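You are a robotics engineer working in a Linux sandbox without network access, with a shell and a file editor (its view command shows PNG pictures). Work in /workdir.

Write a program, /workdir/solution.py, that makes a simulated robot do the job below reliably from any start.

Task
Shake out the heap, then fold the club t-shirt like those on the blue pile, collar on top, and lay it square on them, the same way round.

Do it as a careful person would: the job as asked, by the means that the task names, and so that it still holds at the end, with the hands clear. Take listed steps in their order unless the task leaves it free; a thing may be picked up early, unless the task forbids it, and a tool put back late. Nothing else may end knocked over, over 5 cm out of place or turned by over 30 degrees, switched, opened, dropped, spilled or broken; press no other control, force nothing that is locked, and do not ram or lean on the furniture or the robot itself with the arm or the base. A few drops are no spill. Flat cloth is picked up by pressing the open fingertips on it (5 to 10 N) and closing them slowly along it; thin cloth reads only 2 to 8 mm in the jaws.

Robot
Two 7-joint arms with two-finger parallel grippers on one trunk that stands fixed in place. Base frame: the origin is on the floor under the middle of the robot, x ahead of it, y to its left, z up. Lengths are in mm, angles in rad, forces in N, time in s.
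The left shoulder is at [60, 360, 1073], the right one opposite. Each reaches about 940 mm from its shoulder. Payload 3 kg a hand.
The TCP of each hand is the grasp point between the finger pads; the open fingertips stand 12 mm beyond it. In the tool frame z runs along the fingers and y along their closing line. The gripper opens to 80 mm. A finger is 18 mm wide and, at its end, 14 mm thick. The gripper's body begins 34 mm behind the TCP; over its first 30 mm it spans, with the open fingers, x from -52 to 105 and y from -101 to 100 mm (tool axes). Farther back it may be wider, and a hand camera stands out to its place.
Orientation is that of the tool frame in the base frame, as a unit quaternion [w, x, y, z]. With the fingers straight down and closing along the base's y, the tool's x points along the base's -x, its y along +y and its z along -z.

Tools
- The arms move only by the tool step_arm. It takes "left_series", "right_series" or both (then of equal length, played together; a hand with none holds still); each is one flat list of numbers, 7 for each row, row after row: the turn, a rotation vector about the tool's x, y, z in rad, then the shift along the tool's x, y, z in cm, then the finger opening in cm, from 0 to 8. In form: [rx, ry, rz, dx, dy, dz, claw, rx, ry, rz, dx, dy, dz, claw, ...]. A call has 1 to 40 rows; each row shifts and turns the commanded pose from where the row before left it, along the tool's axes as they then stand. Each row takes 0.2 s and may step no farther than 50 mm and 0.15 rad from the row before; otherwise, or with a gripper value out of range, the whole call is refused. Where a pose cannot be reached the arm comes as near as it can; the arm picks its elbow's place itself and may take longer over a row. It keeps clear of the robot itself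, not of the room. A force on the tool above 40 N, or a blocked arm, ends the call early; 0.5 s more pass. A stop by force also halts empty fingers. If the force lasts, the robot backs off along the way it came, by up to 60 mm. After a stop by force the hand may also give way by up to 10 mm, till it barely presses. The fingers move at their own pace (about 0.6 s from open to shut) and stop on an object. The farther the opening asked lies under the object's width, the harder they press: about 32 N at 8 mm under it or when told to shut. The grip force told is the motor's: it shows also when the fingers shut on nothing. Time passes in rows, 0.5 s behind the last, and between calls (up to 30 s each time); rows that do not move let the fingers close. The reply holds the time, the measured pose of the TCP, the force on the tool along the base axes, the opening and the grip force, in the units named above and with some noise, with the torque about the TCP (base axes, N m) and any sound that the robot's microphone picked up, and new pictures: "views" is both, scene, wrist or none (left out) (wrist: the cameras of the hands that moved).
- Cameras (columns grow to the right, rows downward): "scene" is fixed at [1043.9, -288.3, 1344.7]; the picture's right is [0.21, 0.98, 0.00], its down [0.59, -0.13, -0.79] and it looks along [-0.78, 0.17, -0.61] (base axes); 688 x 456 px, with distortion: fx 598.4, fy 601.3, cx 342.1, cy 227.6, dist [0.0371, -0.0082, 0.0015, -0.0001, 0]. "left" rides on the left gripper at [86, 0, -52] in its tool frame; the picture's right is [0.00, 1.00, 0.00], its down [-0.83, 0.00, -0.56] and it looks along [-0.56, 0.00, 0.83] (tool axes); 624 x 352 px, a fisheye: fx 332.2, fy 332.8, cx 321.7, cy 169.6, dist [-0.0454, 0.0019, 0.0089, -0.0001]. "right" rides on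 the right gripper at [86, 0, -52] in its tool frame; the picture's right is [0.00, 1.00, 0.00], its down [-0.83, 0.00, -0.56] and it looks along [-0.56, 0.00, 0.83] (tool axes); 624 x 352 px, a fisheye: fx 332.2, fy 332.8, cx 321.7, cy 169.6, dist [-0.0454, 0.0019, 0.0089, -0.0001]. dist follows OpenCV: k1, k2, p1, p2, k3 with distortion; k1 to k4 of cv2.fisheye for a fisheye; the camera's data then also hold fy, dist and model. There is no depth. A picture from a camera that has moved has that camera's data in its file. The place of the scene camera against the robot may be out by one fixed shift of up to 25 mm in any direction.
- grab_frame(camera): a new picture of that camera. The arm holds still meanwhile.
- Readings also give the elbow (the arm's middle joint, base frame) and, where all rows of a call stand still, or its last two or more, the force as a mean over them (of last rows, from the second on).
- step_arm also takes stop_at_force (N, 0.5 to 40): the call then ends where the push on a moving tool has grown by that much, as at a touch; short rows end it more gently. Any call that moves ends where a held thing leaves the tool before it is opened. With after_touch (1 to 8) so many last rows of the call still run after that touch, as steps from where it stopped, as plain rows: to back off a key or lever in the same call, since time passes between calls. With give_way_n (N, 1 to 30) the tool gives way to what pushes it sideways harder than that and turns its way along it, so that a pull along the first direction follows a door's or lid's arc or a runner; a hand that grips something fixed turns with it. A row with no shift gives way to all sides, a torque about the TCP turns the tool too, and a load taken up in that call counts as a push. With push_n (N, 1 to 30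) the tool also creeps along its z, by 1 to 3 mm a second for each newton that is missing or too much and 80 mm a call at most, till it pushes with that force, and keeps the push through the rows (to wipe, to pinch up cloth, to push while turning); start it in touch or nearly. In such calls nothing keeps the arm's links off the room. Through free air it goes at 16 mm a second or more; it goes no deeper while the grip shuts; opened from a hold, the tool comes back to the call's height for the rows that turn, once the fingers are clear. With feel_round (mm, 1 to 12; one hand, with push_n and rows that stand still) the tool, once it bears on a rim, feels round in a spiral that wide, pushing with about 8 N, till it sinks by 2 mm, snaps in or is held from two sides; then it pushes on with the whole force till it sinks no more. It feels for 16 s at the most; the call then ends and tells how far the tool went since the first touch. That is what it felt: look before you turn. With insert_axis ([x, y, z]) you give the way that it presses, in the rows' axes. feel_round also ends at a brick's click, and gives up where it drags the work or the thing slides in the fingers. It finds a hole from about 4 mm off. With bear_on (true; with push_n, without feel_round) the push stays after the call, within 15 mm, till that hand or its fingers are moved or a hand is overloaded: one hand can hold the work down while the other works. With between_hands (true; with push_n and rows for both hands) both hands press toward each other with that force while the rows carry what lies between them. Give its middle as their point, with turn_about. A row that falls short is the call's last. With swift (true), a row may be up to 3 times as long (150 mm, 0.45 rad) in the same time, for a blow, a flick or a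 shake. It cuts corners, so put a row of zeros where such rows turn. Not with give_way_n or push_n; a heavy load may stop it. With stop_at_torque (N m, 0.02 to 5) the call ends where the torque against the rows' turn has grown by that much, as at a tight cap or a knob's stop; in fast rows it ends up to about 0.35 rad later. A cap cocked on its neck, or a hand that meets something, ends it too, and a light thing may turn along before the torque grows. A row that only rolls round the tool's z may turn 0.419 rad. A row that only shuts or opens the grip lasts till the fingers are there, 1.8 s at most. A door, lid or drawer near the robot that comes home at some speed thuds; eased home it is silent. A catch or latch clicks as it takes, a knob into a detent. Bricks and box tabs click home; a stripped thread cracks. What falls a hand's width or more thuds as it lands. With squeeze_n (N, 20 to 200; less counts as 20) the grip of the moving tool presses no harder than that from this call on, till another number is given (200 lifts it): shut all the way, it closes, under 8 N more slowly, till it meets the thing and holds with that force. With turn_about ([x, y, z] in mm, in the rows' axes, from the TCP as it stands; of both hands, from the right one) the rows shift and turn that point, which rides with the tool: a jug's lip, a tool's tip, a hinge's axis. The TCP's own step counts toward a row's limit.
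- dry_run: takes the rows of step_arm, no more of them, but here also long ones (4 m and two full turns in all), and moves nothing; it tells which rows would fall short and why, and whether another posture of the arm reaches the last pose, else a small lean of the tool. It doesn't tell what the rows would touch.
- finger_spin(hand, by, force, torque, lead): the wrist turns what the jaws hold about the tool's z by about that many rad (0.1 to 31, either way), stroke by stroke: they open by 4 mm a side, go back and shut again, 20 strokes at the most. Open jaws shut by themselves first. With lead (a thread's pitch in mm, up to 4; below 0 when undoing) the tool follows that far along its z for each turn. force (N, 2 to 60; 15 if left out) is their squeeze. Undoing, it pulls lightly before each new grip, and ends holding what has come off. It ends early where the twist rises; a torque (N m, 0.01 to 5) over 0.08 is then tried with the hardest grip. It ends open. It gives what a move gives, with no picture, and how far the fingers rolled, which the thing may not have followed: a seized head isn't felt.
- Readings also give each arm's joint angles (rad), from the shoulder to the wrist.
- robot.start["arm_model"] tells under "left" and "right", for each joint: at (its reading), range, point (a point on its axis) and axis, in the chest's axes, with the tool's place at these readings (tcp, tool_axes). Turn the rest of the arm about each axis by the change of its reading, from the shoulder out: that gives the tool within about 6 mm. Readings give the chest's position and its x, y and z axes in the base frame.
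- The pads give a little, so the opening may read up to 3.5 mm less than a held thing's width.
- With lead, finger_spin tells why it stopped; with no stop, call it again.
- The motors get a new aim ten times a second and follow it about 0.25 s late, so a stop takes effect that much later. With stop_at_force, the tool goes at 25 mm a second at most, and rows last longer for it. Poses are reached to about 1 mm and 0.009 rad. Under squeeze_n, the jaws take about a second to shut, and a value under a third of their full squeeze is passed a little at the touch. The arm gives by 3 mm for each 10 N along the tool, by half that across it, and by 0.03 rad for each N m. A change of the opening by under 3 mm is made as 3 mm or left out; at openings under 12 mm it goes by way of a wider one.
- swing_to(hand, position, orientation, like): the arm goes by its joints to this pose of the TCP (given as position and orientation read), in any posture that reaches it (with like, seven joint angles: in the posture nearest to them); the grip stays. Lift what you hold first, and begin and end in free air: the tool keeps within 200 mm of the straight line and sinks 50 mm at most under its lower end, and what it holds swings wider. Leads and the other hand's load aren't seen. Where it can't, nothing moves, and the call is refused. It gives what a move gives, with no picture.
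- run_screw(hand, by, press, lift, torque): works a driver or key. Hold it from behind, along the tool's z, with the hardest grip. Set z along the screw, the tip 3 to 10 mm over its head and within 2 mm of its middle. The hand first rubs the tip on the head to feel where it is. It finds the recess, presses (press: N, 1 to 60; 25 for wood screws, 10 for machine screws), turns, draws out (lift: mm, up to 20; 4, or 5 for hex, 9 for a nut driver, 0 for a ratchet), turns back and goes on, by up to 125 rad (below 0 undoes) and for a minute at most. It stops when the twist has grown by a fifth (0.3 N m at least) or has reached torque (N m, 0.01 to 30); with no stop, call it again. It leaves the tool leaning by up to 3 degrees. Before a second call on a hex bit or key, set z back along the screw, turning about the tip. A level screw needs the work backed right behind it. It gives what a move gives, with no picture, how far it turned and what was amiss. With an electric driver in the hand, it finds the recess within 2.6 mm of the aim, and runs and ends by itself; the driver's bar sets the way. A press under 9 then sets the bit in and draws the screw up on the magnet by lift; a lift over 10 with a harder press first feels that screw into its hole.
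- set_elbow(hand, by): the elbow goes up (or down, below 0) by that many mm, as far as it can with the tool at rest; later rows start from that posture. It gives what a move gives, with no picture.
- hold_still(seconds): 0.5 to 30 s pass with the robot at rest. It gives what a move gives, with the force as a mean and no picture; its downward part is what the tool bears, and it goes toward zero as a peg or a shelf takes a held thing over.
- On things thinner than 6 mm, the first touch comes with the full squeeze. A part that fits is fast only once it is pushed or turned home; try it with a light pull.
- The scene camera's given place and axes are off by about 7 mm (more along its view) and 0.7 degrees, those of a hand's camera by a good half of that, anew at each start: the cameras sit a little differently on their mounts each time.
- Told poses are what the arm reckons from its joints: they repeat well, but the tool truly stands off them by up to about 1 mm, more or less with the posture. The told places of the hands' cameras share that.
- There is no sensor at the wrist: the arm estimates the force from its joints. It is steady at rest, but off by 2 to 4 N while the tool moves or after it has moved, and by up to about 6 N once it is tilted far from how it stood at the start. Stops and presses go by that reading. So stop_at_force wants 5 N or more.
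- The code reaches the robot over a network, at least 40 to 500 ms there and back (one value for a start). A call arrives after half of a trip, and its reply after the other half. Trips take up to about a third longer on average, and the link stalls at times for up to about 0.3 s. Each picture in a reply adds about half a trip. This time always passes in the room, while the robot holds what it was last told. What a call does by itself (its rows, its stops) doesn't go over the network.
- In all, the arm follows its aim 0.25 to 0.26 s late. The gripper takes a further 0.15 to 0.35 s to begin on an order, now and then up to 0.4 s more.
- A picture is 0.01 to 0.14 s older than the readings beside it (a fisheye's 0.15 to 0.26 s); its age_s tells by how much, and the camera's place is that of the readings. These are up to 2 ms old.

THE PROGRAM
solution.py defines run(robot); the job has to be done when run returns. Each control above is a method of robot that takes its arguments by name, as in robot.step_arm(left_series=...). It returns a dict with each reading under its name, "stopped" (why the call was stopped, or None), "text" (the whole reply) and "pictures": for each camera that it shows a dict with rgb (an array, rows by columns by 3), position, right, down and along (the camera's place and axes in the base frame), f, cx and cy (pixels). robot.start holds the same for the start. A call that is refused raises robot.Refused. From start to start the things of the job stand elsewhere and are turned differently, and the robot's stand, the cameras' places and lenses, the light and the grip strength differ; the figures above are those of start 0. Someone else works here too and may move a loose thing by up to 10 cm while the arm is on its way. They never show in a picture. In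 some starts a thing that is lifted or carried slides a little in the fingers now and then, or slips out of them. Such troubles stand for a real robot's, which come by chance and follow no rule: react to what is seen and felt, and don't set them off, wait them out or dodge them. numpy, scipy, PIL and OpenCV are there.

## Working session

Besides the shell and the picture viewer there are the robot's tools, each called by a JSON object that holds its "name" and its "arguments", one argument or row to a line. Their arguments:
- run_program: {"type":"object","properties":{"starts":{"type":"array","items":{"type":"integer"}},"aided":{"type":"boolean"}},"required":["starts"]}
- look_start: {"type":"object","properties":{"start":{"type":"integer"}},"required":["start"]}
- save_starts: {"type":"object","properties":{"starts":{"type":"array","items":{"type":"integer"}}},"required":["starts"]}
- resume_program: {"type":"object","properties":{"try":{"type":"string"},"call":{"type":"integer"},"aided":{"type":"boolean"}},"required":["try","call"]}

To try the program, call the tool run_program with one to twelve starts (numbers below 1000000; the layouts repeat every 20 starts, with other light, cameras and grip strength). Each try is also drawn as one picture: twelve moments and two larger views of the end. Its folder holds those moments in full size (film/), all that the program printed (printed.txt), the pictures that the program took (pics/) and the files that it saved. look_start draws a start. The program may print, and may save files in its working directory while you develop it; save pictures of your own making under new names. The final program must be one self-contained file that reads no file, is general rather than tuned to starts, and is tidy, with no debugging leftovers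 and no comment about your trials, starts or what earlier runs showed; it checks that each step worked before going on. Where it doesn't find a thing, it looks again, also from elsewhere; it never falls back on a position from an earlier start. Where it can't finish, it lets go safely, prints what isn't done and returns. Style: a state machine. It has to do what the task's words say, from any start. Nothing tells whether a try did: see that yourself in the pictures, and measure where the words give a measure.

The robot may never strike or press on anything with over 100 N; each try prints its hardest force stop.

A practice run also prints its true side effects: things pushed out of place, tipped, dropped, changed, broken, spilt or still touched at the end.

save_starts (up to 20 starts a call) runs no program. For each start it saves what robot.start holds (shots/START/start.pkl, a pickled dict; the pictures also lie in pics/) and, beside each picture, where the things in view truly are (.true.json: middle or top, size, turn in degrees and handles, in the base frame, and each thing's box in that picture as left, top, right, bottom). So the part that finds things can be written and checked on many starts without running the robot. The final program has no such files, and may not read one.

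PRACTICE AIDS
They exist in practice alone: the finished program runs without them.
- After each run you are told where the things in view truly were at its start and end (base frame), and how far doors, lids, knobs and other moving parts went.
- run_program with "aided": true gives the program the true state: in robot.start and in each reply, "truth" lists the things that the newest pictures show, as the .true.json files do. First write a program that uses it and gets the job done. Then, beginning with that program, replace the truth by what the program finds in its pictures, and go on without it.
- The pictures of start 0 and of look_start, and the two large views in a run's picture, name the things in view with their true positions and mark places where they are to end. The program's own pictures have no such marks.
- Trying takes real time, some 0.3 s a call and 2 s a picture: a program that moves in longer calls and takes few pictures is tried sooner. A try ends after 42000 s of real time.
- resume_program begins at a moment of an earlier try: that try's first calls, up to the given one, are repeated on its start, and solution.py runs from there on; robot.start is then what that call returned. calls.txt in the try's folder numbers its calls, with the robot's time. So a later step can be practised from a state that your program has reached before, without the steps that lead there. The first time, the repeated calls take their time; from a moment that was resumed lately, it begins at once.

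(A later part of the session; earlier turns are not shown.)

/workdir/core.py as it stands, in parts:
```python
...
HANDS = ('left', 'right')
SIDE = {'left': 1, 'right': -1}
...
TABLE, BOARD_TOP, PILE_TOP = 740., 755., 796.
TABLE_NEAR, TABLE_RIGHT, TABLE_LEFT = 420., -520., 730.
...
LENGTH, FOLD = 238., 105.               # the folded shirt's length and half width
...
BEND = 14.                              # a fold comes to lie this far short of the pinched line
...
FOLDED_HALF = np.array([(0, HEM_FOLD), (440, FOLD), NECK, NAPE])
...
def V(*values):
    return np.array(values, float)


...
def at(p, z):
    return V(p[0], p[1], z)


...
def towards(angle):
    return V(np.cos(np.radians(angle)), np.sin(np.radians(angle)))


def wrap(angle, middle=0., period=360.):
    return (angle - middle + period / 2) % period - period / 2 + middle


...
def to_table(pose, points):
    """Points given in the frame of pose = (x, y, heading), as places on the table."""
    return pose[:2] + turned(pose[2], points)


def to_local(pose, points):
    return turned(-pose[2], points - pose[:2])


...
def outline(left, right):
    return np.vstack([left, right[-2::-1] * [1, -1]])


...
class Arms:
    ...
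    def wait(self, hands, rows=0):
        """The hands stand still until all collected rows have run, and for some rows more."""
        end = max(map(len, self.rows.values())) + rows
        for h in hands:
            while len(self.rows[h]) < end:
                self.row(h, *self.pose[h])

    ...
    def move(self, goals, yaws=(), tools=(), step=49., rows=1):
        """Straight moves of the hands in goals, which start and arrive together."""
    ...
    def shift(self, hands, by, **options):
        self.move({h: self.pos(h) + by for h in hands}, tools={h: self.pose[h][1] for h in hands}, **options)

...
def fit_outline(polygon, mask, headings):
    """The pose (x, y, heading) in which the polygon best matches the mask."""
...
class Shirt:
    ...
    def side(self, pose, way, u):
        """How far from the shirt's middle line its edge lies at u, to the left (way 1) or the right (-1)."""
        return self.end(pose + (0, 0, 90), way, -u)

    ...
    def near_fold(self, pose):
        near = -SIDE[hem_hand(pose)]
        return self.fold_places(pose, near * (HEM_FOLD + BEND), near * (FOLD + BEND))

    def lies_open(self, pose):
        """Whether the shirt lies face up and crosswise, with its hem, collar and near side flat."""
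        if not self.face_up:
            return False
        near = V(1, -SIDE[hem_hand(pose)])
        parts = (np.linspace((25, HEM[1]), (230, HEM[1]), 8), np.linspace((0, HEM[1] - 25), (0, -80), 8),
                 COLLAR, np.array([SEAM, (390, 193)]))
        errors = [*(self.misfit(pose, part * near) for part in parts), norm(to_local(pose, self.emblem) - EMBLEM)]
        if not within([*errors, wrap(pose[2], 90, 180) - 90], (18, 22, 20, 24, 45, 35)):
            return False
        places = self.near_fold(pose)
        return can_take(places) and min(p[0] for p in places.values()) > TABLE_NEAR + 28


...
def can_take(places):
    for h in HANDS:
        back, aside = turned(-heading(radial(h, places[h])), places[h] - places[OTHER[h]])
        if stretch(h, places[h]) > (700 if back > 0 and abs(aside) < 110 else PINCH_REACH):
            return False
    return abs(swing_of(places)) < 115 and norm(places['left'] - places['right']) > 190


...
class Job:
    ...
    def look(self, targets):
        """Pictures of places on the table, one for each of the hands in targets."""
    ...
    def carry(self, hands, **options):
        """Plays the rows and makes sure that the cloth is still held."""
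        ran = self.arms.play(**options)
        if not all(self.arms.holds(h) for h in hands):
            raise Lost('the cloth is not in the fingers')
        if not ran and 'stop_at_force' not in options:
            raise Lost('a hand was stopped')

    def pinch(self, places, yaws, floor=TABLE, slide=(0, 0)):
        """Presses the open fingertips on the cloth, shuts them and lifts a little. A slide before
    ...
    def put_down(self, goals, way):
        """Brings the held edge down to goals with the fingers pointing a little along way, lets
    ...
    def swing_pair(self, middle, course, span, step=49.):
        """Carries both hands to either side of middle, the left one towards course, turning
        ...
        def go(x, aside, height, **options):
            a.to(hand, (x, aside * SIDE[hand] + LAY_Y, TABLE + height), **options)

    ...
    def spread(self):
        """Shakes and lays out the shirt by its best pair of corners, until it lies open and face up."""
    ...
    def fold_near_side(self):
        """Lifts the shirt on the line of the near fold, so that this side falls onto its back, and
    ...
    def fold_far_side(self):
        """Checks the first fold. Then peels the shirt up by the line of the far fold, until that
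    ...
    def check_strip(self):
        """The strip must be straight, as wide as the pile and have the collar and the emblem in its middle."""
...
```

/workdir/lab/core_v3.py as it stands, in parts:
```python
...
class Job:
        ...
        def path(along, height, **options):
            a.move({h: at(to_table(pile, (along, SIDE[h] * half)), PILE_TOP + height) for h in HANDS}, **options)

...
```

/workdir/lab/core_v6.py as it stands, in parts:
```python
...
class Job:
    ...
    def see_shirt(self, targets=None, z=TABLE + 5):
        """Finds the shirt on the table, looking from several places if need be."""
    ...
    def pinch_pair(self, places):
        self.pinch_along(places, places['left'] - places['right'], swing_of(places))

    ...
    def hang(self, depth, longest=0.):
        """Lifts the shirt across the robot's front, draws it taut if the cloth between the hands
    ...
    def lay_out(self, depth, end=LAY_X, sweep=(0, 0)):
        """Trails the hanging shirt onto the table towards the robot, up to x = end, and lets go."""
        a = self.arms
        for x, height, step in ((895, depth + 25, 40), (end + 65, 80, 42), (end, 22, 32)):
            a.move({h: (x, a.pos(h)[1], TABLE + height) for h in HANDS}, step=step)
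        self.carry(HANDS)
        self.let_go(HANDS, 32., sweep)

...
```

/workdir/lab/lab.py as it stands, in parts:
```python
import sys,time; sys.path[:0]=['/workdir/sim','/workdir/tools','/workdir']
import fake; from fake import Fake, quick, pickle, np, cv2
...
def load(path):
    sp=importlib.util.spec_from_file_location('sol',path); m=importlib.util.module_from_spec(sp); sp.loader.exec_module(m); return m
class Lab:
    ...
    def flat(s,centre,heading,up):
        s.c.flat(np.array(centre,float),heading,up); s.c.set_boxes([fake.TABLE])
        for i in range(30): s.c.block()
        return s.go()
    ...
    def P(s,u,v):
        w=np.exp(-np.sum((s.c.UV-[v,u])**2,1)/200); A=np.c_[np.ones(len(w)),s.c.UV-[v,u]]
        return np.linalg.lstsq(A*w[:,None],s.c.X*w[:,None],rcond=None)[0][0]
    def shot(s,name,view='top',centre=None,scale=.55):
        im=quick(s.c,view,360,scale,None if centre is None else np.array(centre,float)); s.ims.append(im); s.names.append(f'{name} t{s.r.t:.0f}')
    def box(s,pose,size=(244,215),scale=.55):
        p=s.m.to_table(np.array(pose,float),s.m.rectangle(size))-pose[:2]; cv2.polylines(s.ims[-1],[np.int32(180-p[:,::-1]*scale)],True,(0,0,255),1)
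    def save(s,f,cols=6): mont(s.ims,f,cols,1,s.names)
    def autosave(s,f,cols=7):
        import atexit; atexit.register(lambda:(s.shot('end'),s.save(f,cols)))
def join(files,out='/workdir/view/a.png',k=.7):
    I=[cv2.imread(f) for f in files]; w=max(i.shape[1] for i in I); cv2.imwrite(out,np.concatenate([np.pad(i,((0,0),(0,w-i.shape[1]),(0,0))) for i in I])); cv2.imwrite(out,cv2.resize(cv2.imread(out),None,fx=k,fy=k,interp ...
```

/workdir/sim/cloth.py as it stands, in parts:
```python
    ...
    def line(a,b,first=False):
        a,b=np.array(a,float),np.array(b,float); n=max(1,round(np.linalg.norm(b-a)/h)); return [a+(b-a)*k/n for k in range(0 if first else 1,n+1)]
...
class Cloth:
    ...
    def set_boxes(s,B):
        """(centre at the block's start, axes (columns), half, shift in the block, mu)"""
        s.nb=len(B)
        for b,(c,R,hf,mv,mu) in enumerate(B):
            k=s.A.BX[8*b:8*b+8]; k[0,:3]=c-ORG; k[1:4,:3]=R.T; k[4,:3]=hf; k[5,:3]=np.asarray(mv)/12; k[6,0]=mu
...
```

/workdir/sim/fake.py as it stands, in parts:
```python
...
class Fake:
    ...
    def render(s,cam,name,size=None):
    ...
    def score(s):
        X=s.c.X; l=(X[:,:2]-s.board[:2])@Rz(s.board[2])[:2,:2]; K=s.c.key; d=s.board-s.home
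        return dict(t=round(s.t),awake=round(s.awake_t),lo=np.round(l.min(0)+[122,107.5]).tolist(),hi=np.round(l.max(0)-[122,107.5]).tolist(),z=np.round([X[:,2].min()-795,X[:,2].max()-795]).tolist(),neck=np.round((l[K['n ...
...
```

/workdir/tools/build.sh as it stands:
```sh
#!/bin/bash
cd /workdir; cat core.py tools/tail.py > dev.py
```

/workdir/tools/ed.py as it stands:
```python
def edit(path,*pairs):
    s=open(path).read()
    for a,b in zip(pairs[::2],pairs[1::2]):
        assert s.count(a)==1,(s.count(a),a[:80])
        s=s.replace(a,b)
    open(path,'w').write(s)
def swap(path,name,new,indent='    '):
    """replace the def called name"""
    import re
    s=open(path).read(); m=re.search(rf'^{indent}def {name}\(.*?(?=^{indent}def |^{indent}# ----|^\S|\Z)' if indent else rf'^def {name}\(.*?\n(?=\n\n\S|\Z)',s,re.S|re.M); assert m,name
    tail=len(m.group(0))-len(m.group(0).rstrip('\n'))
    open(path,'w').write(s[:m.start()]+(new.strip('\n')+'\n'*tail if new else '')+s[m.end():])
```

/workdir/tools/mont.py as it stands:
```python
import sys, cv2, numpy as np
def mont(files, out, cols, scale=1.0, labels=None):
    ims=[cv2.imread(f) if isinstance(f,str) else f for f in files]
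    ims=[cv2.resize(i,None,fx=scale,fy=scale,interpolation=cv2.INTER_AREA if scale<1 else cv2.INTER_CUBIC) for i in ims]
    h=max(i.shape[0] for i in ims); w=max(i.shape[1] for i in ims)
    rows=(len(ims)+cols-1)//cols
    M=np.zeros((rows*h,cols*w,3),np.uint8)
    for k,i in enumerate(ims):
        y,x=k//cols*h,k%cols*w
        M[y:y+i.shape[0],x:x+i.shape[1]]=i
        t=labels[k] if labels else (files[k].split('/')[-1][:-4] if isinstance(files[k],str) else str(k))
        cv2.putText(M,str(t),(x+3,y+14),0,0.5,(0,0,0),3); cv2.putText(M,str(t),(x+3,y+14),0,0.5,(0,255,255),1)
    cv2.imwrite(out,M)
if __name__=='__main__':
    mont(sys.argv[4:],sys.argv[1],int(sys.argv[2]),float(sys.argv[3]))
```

```bash
cd /workdir && python3 - <<'EOF'
import sys; sys.path.insert(0,'/workdir/tools')
from ed import *
edit('core.py','''        places = self.near_fold(pose)
        return can_take(places) and min(p[0] for p in places.values()) > TABLE_NEAR + 28''','''        line = to_table(pose, V((15, FOLD + BEND), (415, FOLD + BEND)) * near)
        return line[:, 0].min() > TABLE_NEAR + 28 and can_take(self.near_fold(pose))''')
EOF
tools/build.sh; cat > lab/e3.py <<'EOF'
# back half from a flat shirt: e3.py K   (odd K: hem right)
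import sys; sys.path.insert(0,'/workdir/lab')
from lab import *
m=load('/workdir/dev.py'); V=m.V; k=int(sys.argv[1])
L=Lab(m,c=(10.,13.,16.)[k%3],start=k,seed=k); j,a=L.flat((690,-65),90 if k%2 else -90,True); L.autosave(f'/workdir/view/e{k}.png',9)
j.home=V(*L.r.home[:2],np.degrees(L.r.home[2])); j.board=V(580,400,0)
see=j.see_shirt
def see2(*p,**q): r=see(*p,**q); L.shot('look',centre=(620,-120,740)); return r
j.see_shirt=see2
car=j.carry
def car2(*p,**q):
    car(*p,**q)
    if sys._getframe(1).f_code.co_name=='lay_on_pile': L.shot('hang','x'); L.shot('hang','y')
    if sys._getframe(1).f_code.co_name=='put_down': L.shot('down',centre=np.r_[L.c.X.mean(0)[:2],740])
j.carry=car2
j.return_pile=lambda:(L.shot('pile',centre=np.r_[L.r.board[:2],800],scale=.9),L.box(V(*L.r.board[:2],np.degrees(L.r.board[2])),scale=.9),print(L.r.score()))[2]
st=j.spread
for nxt in ('fold_near_side','fold_far_side','check_strip','bring_pile','lay_on_pile','check_result','return_pile',None):
    r=st()
    if nxt is None: break
    if nxt=='check_strip' and r.__name__!=nxt: break
    st=getattr(j,nxt)
EOF
cat > tools/back2.sh <<'EOF'
#!/bin/bash
# back2.sh K1 K2 [K3 K4]: back half in the surrogate
cd /workdir; printf "%s\n" "$@" | xargs -P2 -I{} sh -c "python3 lab/e3.py {} > /tmp/e{}.txt 2>&1"
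for k in "$@"; do grep -v '^ #\|own\|^==\|fit\|board \[' /tmp/e$k.txt | cut -c1-170 | head -14; done
python3 -c "
import sys; sys.path.insert(0,'/workdir/lab')
from lab import *
join(['view/e%s.png'%k for k in '$*'.split()],k=.6)"
EOF
chmod +x tools/back2.sh; tools/back2.sh 0 1 2 3
```

```text
  check lies_open True [3, 5, 9, 3, 9, 0] (18, 22, 20, 24, 45, 35)
  check fold_far_side False [8, 5, 5, 0, 6, 23] (14, 22, 30, 8, 22, 22)
  check lies_open True [2, 17, 4, 0, 3, -1] (18, 22, 20, 24, 45, 35)
  check fold_far_side True [3, 0, -7, 0, 14, 11] (14, 22, 30, 8, 22, 22)
  check check_strip False [0, 52, 0, 28, -6, 10] (16, 16, 16, 26, 30, 18)
   !! shelf right call 16 t=77.3 row 18
   !! shelf right call 17 t=79.3 row 0
   !! shelf right call 18 t=81.2 row 0
   !! shelf right call 19 t=83.7 row 0
{'t': 89, 'awake': 40, 'lo': [-71.0, -69.0], 'hi': [-43.0, 75.0], 'z': [-69.0, 28.0], 'neck': [64.0, -56.0], 'board': [-73.0, 124.0, -26.0]}
  check lies_open True [2, 11, 5, 2, 6, 0] (18, 22, 20, 24, 45, 35)
  check fold_far_side True [1, -7, -5, 0, 7, 10] (14, 22, 30, 8, 22, 22)
{'t': 74, 'awake': 38, 'lo': [-31.0, -38.0], 'hi': [23.0, 69.0], 'z': [-54.0, 38.0], 'neck': [141.0, 79.0], 'board': [-21.0, 58.0, -1.0]}
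  check lies_open True [2, 4, 13, 2, 10, -1] (18, 22, 20, 24, 45, 35)
  check fold_far_side True [9, -2, -4, 0, 9, 10] (14, 22, 30, 8, 22, 22)
  check check_strip False [0, 39, 3, 27, 5, -15] (16, 16, 16, 26, 30, 18)
   !! shelf right call 16 t=70.6 row 18
{'t': 72, 'awake': 37, 'lo': [-86.0, -72.0], 'hi': [-64.0, 53.0], 'z': [-87.0, 35.0], 'neck': [51.0, -26.0], 'board': [-83.0, 133.0, 12.0]}
```

View /workdir/view/a.png

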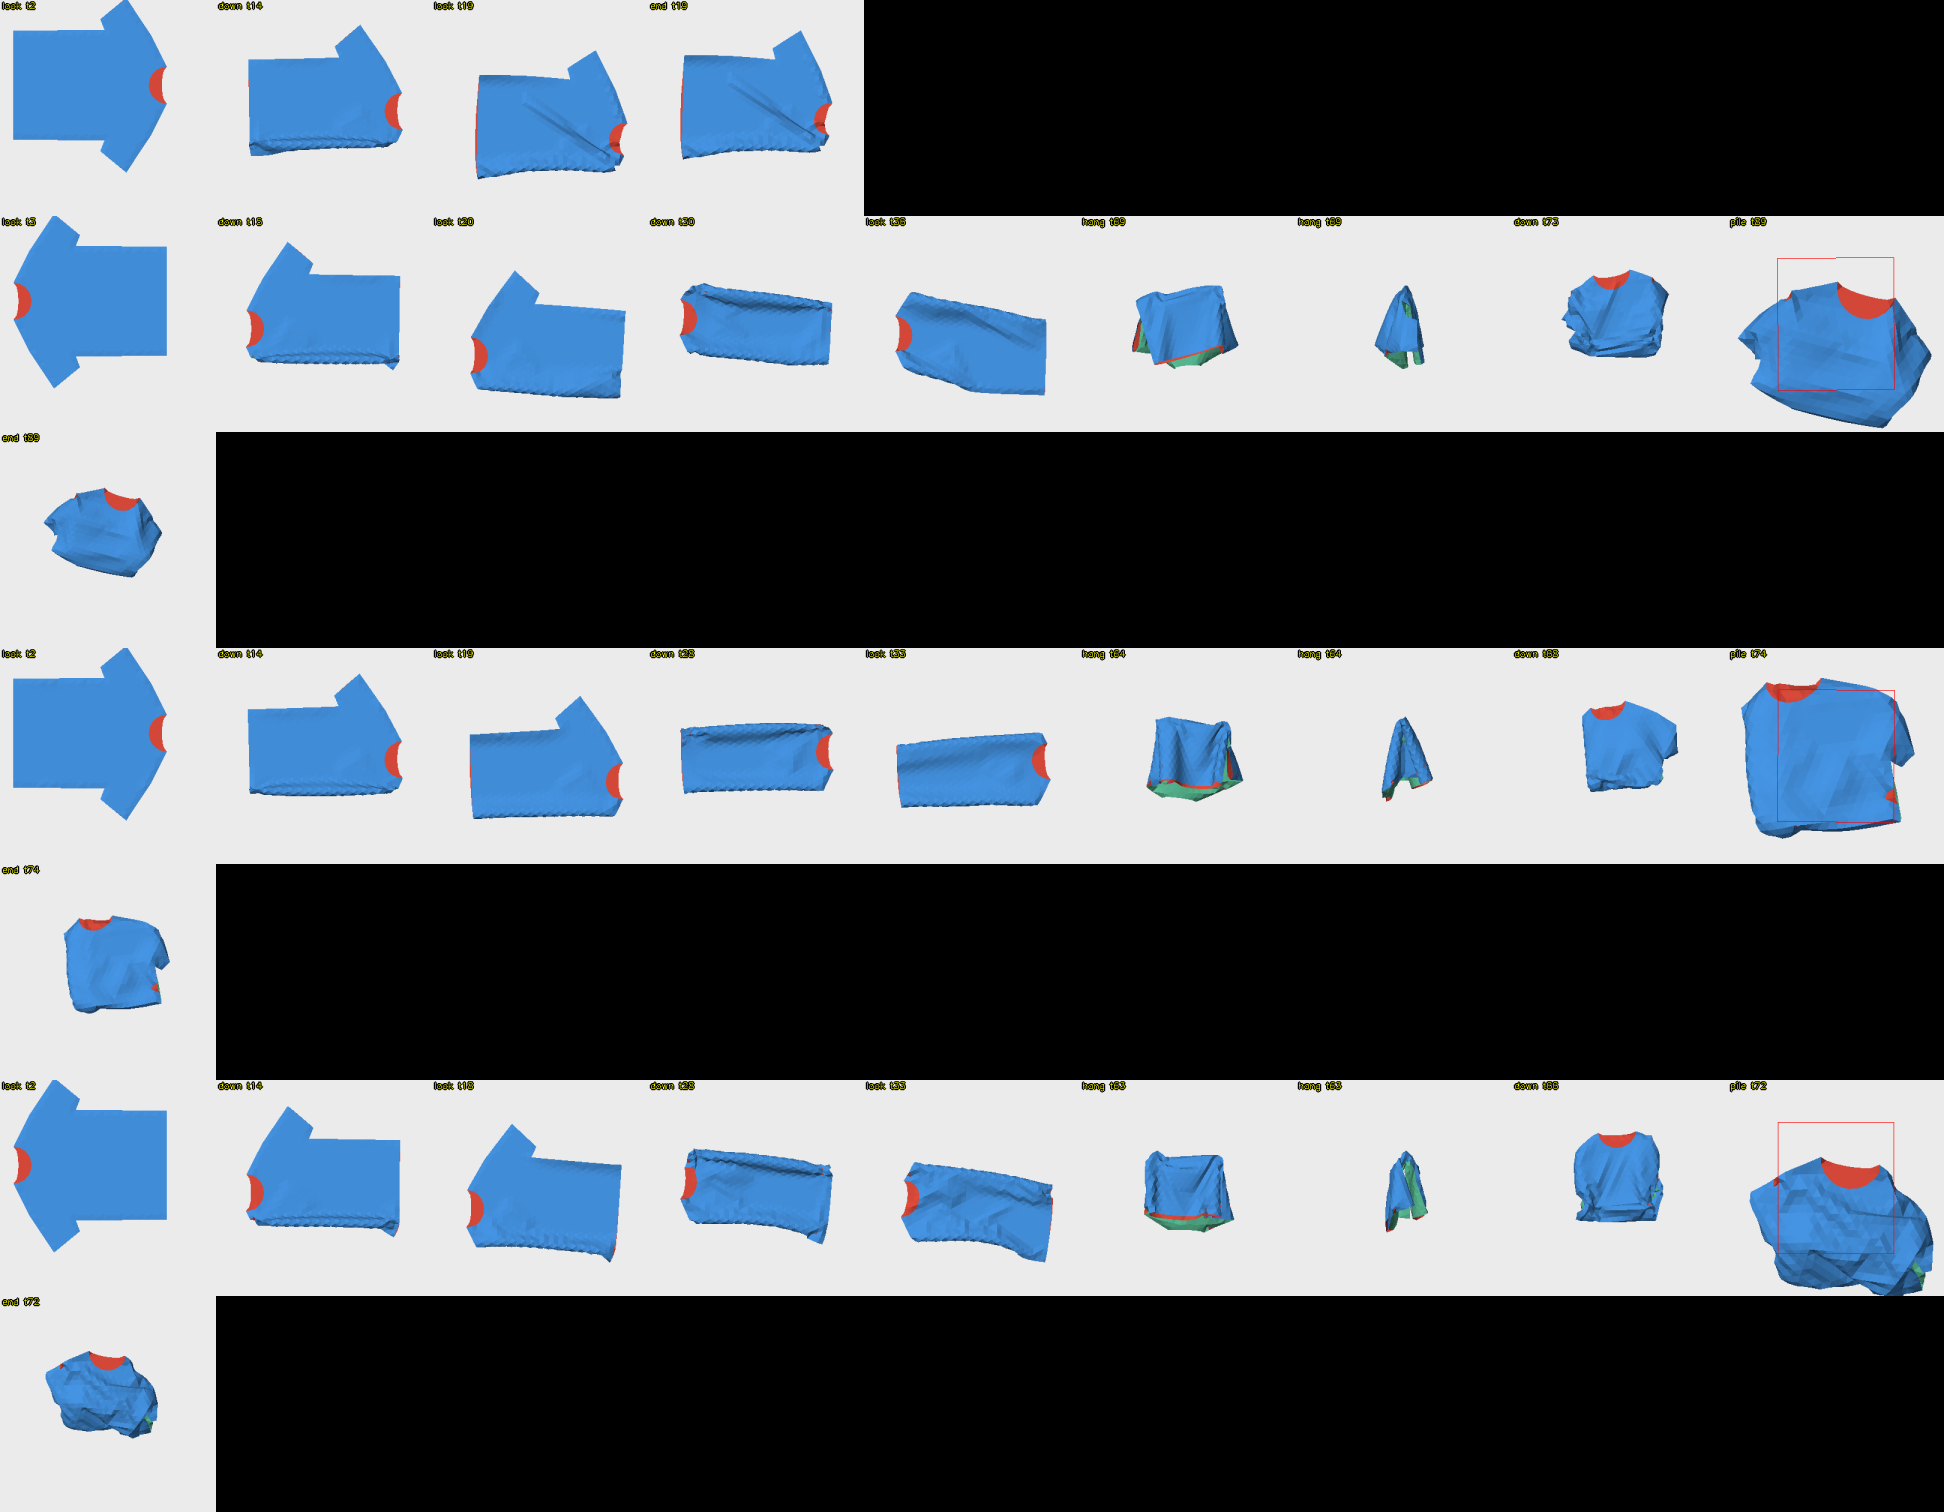

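```bash
cd /workdir && sed -i 's/L=Lab(m,c=(10.,13.,16.)\[k%3\],start=k,seed=k)/import os; L=Lab(m,c=float(os.environ.get("C",7)),h=float(os.environ.get("H",12)),start=k,seed=k,thick=float(os.environ.get("TH",1.7)))/; s/e{k}.png.,9)/e{k}.png'"'"',10)/' lab/e3.py && grep -n "Lab(" lab/e3.py && time tools/back2.sh 0 1
```

```text
5:import os; L=Lab(m,c=float(os.environ.get("C",7)),h=float(os.environ.get("H",12)),start=k,seed=k,thick=float(os.environ.get("TH",1.7))); j,a=L.flat((690,-65),90 if k%2 else -90,True); L.autosave(f'/workdir/view/e{k}.png',10)
  check lies_open True [3, 5, 9, 3, 9, 0] (18, 22, 20, 24, 45, 35)
  check fold_far_side True [7, 14, -12, 0, 18, 5] (14, 22, 30, 8, 22, 22)
  check check_strip False [0, 16, 32, 23, 1, 11] (16, 16, 16, 26, 30, 18)
   !! short left call 14 t=60.4 row 5 by 21 mm 0.04 rad at [ 661. -175.  947.] q [ 0.71  1.21  0.05  0.5  -0.05  1.48  0.83]
   !! arms close call 14 t=61.0 row 8 13
{'t': 76, 'awake': 38, 'lo': [-4.0, -39.0], 'hi': [20.0, 44.0], 'z': [-54.0, 34.0], 'neck': [141.0, 7.0], 'board': [-56.0, 141.0, 16.0]}
  check lies_open True [2, 17, 4, 0, 3, -1] (18, 22, 20, 24, 45, 35)
  check fold_far_side False [10, 7, -20, 0, 28, 3] (14, 22, 30, 8, 22, 22)
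real	1m31.306s
user	1m51.518s
sys	0m0.627s
```

```bash
cd /workdir && python3 -c "
import cv2,numpy as np
a=cv2.imread('view/e0.png'); w=a.shape[1]//2; cv2.imwrite('view/a.png',np.concatenate([a[:,:w],a[:,w:2*w]]))"
```

```text
(no output)
```

View /workdir/view/a.png

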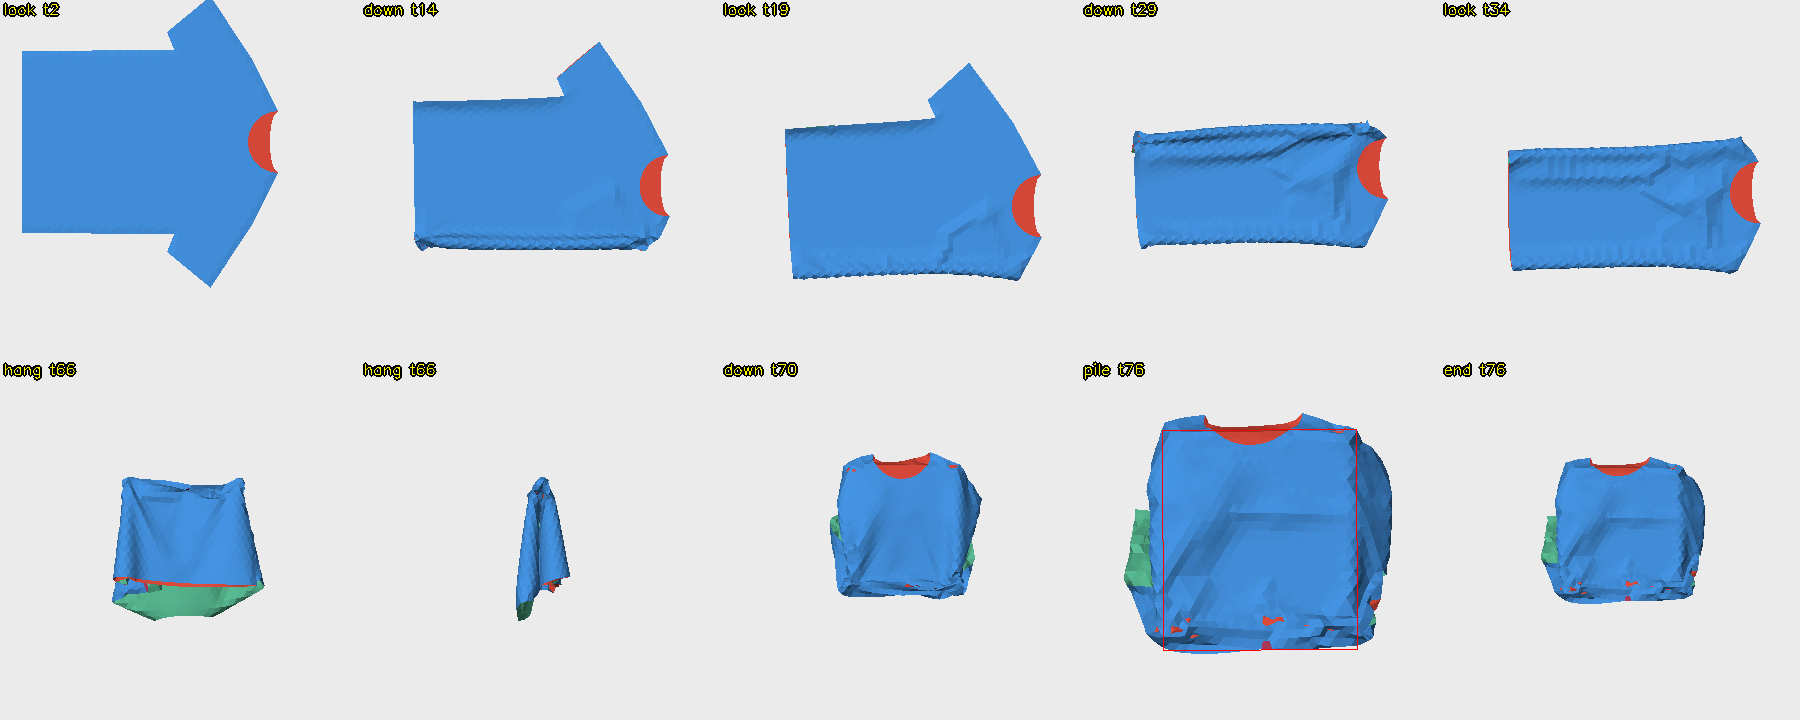

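```bash
cd /workdir && cat > lab/cal2.py <<'EOF'
import sys; sys.path.insert(0,'/workdir/lab')
from lab import *
m=load('/workdir/lab/core_v6.py'); V=m.V; c,h,th=map(float,sys.argv[1:4])
L=Lab(m,c=c,h=h,thick=th); j,a=L.flat((620,-130),-90,True)
for rep in range(2):
    sh=j.see_shirt()
    X=L.c.X; far=1 if L.P(200,100)[0]>L.P(200,-100)[0] else -1
    j.pinch_pair({'left':L.P(14,far*152)[:2],'right':L.P(405,far*138)[:2]}); j.hang(425); j.lay_out(425)
    j.see_shirt(); L.shot(f'c{c} h{h}',centre=(640,-130,740),scale=.62)
    im=L.r.render(dict(L.r.d['pictures']['scene']),'scene')[...,::-1]; L.ims.append(cv2.resize(im[130:330,200:400],(360,360))); L.names.append('')
L.save(f'/workdir/view/c{sys.argv[4]}.png',4)
EOF
(python3 lab/cal2.py 7 12 1.7 0; python3 lab/cal2.py 10 17 2.2 2) & (python3 lab/cal2.py 4.5 12 1.7 1;  python3 lab/cal2.py 6 17 2.2 3); wait; ls runs/010_start0/film runs/010_start0 | head -40; python3 -c "
import sys; sys.path.insert(0,'lab')
from lab import *
join(['view/c%d.png'%k for k in range(4)],k=.8)"
```

```text
runs/010_start0:
calls.txt
film
film.png
pics
printed.txt
solution.py

runs/010_start0/film:
00_0s.png
01_27s.png
02_41s.png
03_63s.png
04_89s.png
05_114s.png
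06_134s.png
07_158s.png
08_196s.png
09_242s.png
10_270s.png
11_303s.png
```

```bash
cd /workdir && python3 -c "
import cv2,numpy as np
a=cv2.imread('view/a.png'); R=[]
for f in ('09_242s','10_270s','11_303s','08_196s'):
    im=cv2.imread('runs/010_start0/film/%s.png'%f); print(im.shape); R.append(cv2.resize(im[130:330,200:400],(288,288),interpolation=cv2.INTER_CUBIC))
r=np.concatenate(R,1); print(a.shape,r.shape); cv2.imwrite('view/b.png',np.concatenate([a[:,:r.shape[1]],r]))"
```

```text
(400, 640, 3)
(400, 640, 3)
(400, 640, 3)
(400, 640, 3)
(1152, 1152, 3) (288, 1152, 3)
```

View /workdir/view/b.png

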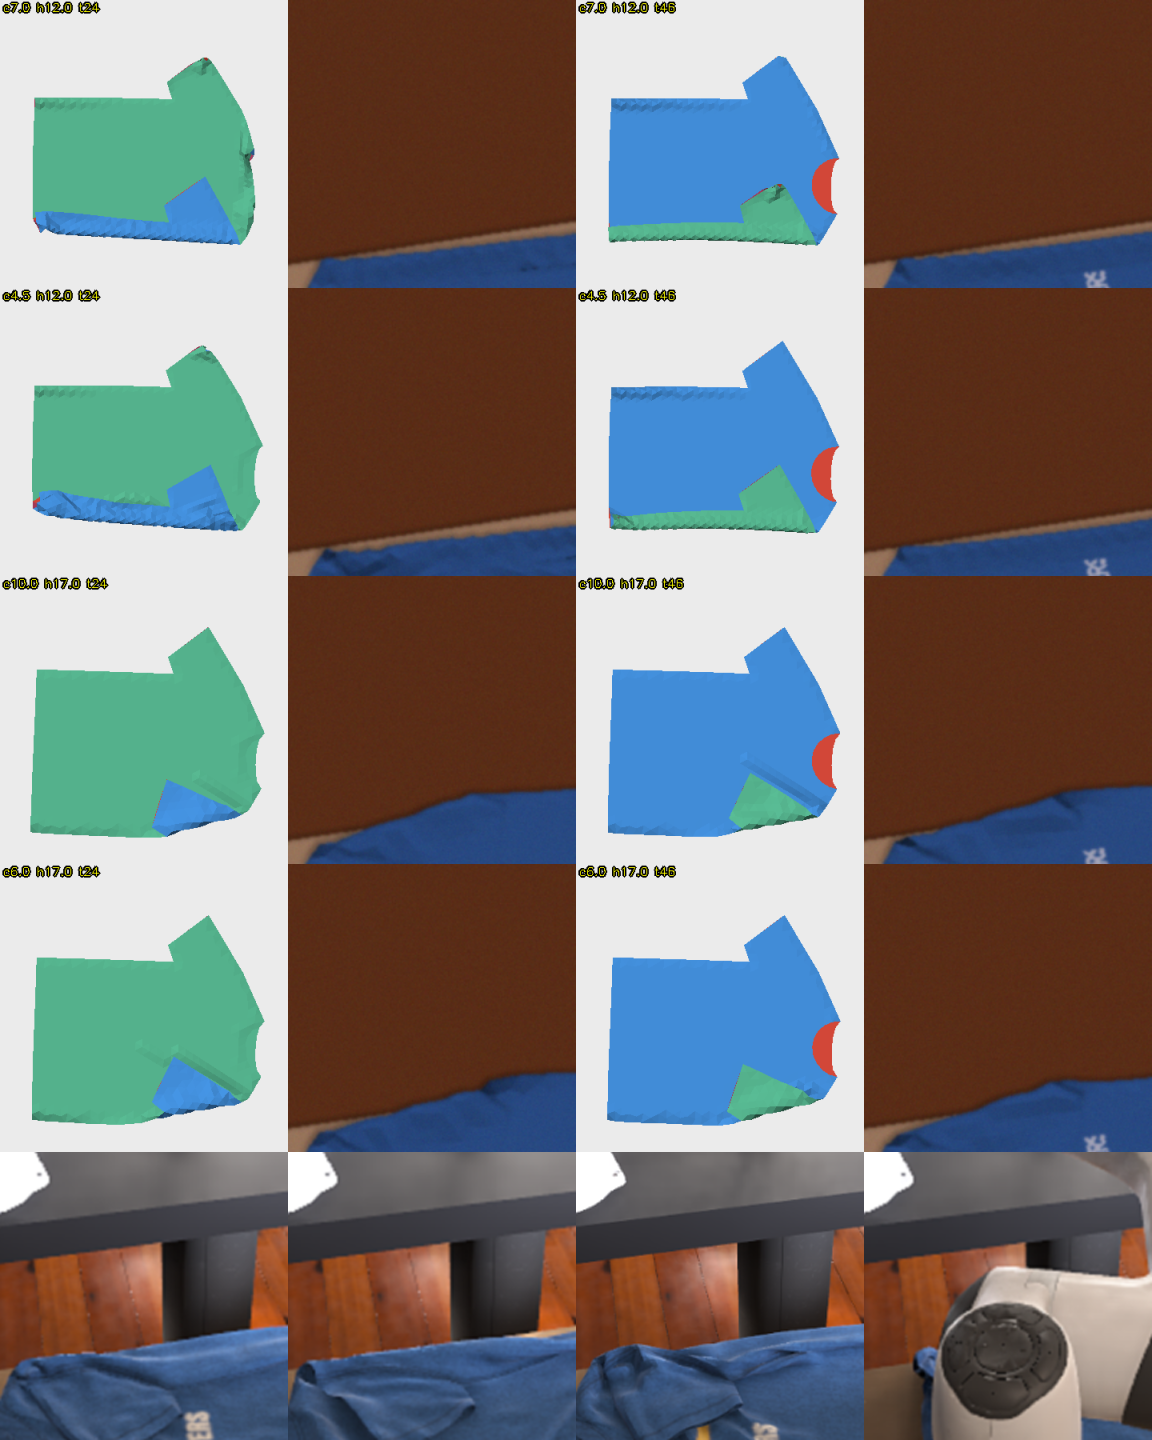

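```bash
cd /workdir && cat > lab/fin.py <<'EOF'
# final stage from an ideal face-up strip: fin.py tag variant key=val...
import sys,os; sys.path.insert(0,'/workdir/lab')
from lab import *
m=load('/workdir/core.py'); globals().update({k:v for k,v in vars(m).items() if not k.startswith('__')})
tag,var=sys.argv[1:3]; K=dict(c=6.,top=103.,hem=90.,far=1.,L=238.,seed=0.); K.update({a.split('=')[0]:float(a.split('=')[1]) for a in sys.argv[3:]}); far=int(K['far'])
L=Lab(m,c=K['c'],h=12.,thick=1.7,seed=int(K['seed']),board=(620,270,0)); L.autosave(f'/workdir/view/f{tag}.png',8); c=L.c
f=f"/workdir/lab/strip_{K['c']}_{K['top']}_{K['hem']}_{far}.npy"
if not os.path.exists(f):
    m.FOLD,m.HEM_FOLD,m.BEND=K['top'],K['hem'],22.; m.within=lambda e,l:(print(np.round(e)),True)[1]
    L.r.board[:]=580,400,0; j,a=L.flat((690,-65),-90*far,True); j.board=V(580,400,0); j.spread(); j.fold_near_side(); j.fold_far_side(); j.check_strip(); np.save(f,c.X); L.r.board[:]=620,270,0
    L2=Lab(m,c=K['c'],h=12.,thick=1.7,seed=int(K['seed']),board=(620,270,0)); L.r,L.c=L2.r,L2.c; c=L.c
c.set(np.load(f)); c.set_boxes([fake.TABLE]); j,a=L.go(); pile=j.board=V(620,270,0)
sh=j.see_shirt(z=747); pose=j.shirt_pose=fit_outline(outline(FOLDED_HALF,FOLDED_HALF),sh.mask,V(-8,0,8)-90*far); L.shot('strip')
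print(tag,var,sys.argv[3:],'width',[round(sh.side(pose,1,u)-sh.side(pose,-1,u)) for u in (20,120,220,320,410)],end=' ')
neck=to_local(pose,sh.points)[:,0].max(); LEN=K['L']
def over(u,height,half): return {h:at(to_table(pile,(u,SIDE[h]*half)),PILE_TOP+height) for h in HANDS}
def hang(): L.shot('hang','x',scale=.7); L.shot('hang','y',scale=.7)
def done():
    j.look({'left':(600,200),'right':(600,-190)}); L.shot('pile',centre=np.r_[pile[:2],800],scale=1.); L.box(pile,scale=1.); L.shot('side','y',scale=1.); s=L.r.score(); print({k:s[k] for k in('lo','hi','z','neck')})
exec(open('/workdir/lab/fin_variants.py').read()); globals()[var](); done()
EOF
cat > lab/fin_variants.py <<'EOF'
def across(u,half,pose=pose,**o): j.pinch({h:to_table(pose,(u,SIDE[h]*half)) for h in HANDS},dict.fromkeys(HANDS,wrap(pose[2]+90,0,180)),**o)
def M():
    half=K.get('half',(K['top']+K['hem'])/2-14); across(neck-LEN-14,half,floor=TABLE+3)
    a.shift(HANDS,at(K.get('peel',0)*towards(pose[2]),170),step=35); a.shift(HANDS,(0,0,130),step=35); j.carry(HANDS); L.shot('up','y',scale=.7)
    j.swing_pair(at(to_table(pile,(60,0)),PILE_TOP+LEN+40),90,2*half,step=35); a.move(over(130,LEN+25,half),step=20); j.carry(HANDS); hang()
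    a.move(over(130,LEN+5,half),step=15); a.move(over(-50,72,half),step=25); j.put_down(over(10-LEN/2,28,half),V(-1,0))
def Z():
    half=80; u=neck-32; across(u,half,floor=TABLE+4); n=u-8
    a.shift(HANDS,at(-90*towards(pose[2]),90),step=35); j.swing_pair(at(to_table(pose,(120,0)),TABLE+n+20),90,2*half); a.shift(HANDS,(0,0,80),step=35)
    start=K.get('start',85); a.move(over(start,n+40,half),step=25); a.wait(HANDS,4); j.carry(HANDS); hang()
    a.move(over(start,n+8,half),step=15); a.move(over(-127,n+10-start-122,half),step=25); j.carry(HANDS); L.shot('z',centre=np.r_[pile[:2],800],scale=1.)
    a.move(over(40,85,half),step=25); j.put_down(over(92,34,half),V(1,0))
EOF
cat > tools/fin.sh <<'EOF'
#!/bin/bash
# fin.sh "M a=1" "Z b=2" ...
cd /workdir; i=0; for v in "$@"; do echo "$i $v"; i=$((i+1)); done | xargs -P2 -I{} sh -c "python3 lab/fin.py {} 2>&1 | grep -v '^\[' | tail -6 | cut -c1-220"
python3 -c "
import sys; sys.path.insert(0,'/workdir/lab')
from lab import *
join(['view/f%d.png'%k for k in range($#)],k=.62)"
EOF
chmod +x tools/fin.sh; time tools/fin.sh "M top=103 hem=90" "M top=95 hem=78" "Z top=103 hem=90" "Z top=95 hem=78"
```

```text
0 M ['top=103', 'hem=90'] width [203, 212, 204, 222, 223] {'lo': [-73.0, -42.0], 'hi': [-66.0, 74.0], 'z': [-54.0, 25.0], 'neck': [34.0, 7.0]}
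1 M ['top=95', 'hem=78'] width [197, 198, 204, 215, 230] {'lo': [-8.0, -18.0], 'hi': [21.0, 12.0], 'z': [-31.0, 64.0], 'neck': [143.0, 10.0]}
                                                       ~~~~~~~~~~~~~~^^
  File "<string>", line 8, in Z
  File "<string>", line 1, in across
  File "/workdir/core.py", line 801, in pinch
    raise Lost('a hand did not get to the cloth')
sol.Lost: a hand did not get to the cloth
                                                       ~~~~~~~~~~~~~~^^
  File "<string>", line 8, in Z
  File "<string>", line 1, in across
  File "/workdir/core.py", line 801, in pinch
    raise Lost('a hand did not get to the cloth')
sol.Lost: a hand did not get to the cloth
real	1m56.143s
user	3m34.335s
sys	0m0.926s
```

View /workdir/view/a.png

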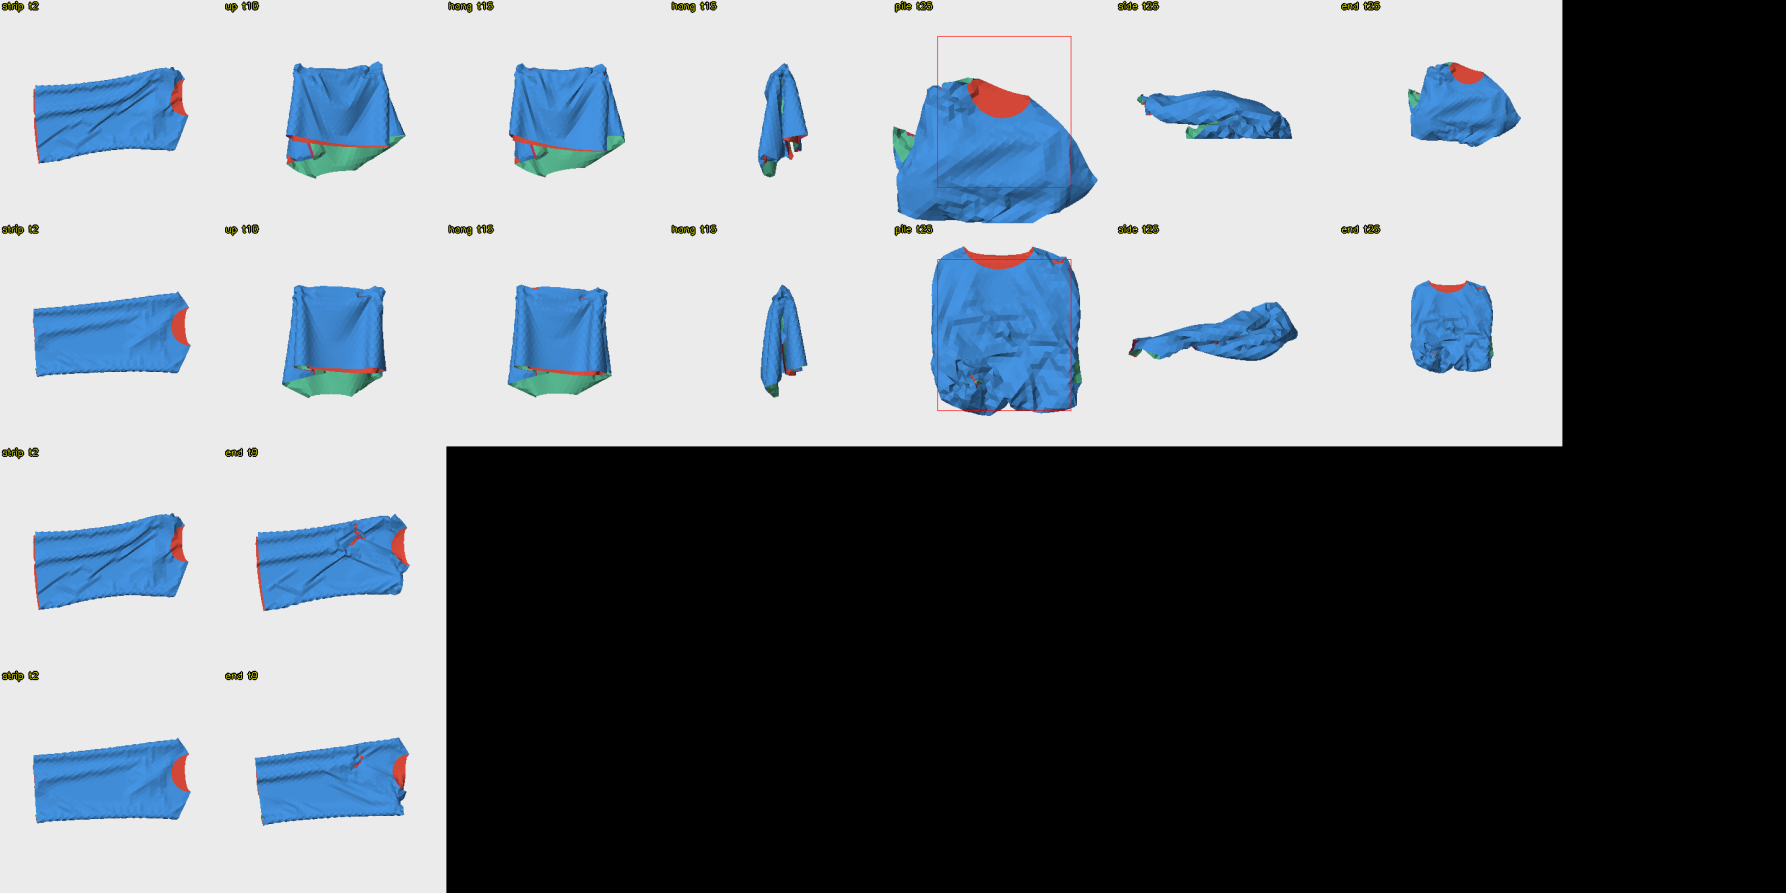

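```bash
cd /workdir && rm lab/strip_*.npy && sed -i "s/K\['hem'\],22./K['hem'],0./; s/top=103.,hem=90.,far=1.,L=238./top=101.,hem=86.,far=1.,L=240./" lab/fin.py && sed -i 's/neck-LEN-14/neck-LEN/' lab/fin_variants.py && time tools/fin.sh "M far=1" "M far=-1" "M far=1 c=8" "M far=-1 c=8 top=96 hem=80"
```

```text
1 M ['far=-1'] width [169, 172, 178, 188, 198]    !! pressed hard right t=20.1 12.148553598399076
   !! force stop t=20.1 right
   swing_to left [ 0.34 -0.14 -0.02  1.84  0.06  1.63  0.32] 0.0027126486326240883
   swing_to right [-0.12 -0.15  0.42  1.83  0.11  1.63  0.29] 0.011607865829180214
{'lo': [-23.0, -9.0], 'hi': [-15.0, 31.0], 'z': [-39.0, 36.0], 'neck': [106.0, -19.0]}
0 M ['far=1'] width [172, 174, 180, 192, 210]    !! pressed hard right t=19.4 12.09344734175238
   !! force stop t=19.4 right
   swing_to left [ 0.34 -0.14 -0.02  1.84  0.06  1.63  0.32] 0.0027126486326240883
   swing_to right [-0.12 -0.15  0.42  1.83  0.11  1.63  0.29] 0.011607865829180214
{'lo': [-23.0, -16.0], 'hi': [-7.0, 29.0], 'z': [-33.0, 40.0], 'neck': [111.0, 9.0]}
3 M ['far=-1', 'c=8', 'top=96', 'hem=80'] width [159, 160, 165, 166, 187]    !! arms close call 3 t=9.1 row 7 15
{'lo': [-33.0, -21.0], 'hi': [-27.0, 30.0], 'z': [-42.0, 40.0], 'neck': [93.0, 7.0]}
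2 M ['far=1', 'c=8'] width [178, 180, 184, 190, 208]    !! pressed hard right t=19.5 12.152904092344897
   !! force stop t=19.5 right
   swing_to left [ 0.34 -0.14 -0.02  1.84  0.06  1.63  0.32] 0.0027126486326240883
   swing_to right [-0.12 -0.15  0.42  1.83  0.11  1.63  0.29] 0.011607865829180214
{'lo': [-23.0, -15.0], 'hi': [12.0, 21.0], 'z': [-34.0, 41.0], 'neck': [130.0, 8.0]}
real	2m48.270s
user	5m25.813s
sys	0m1.112s
```

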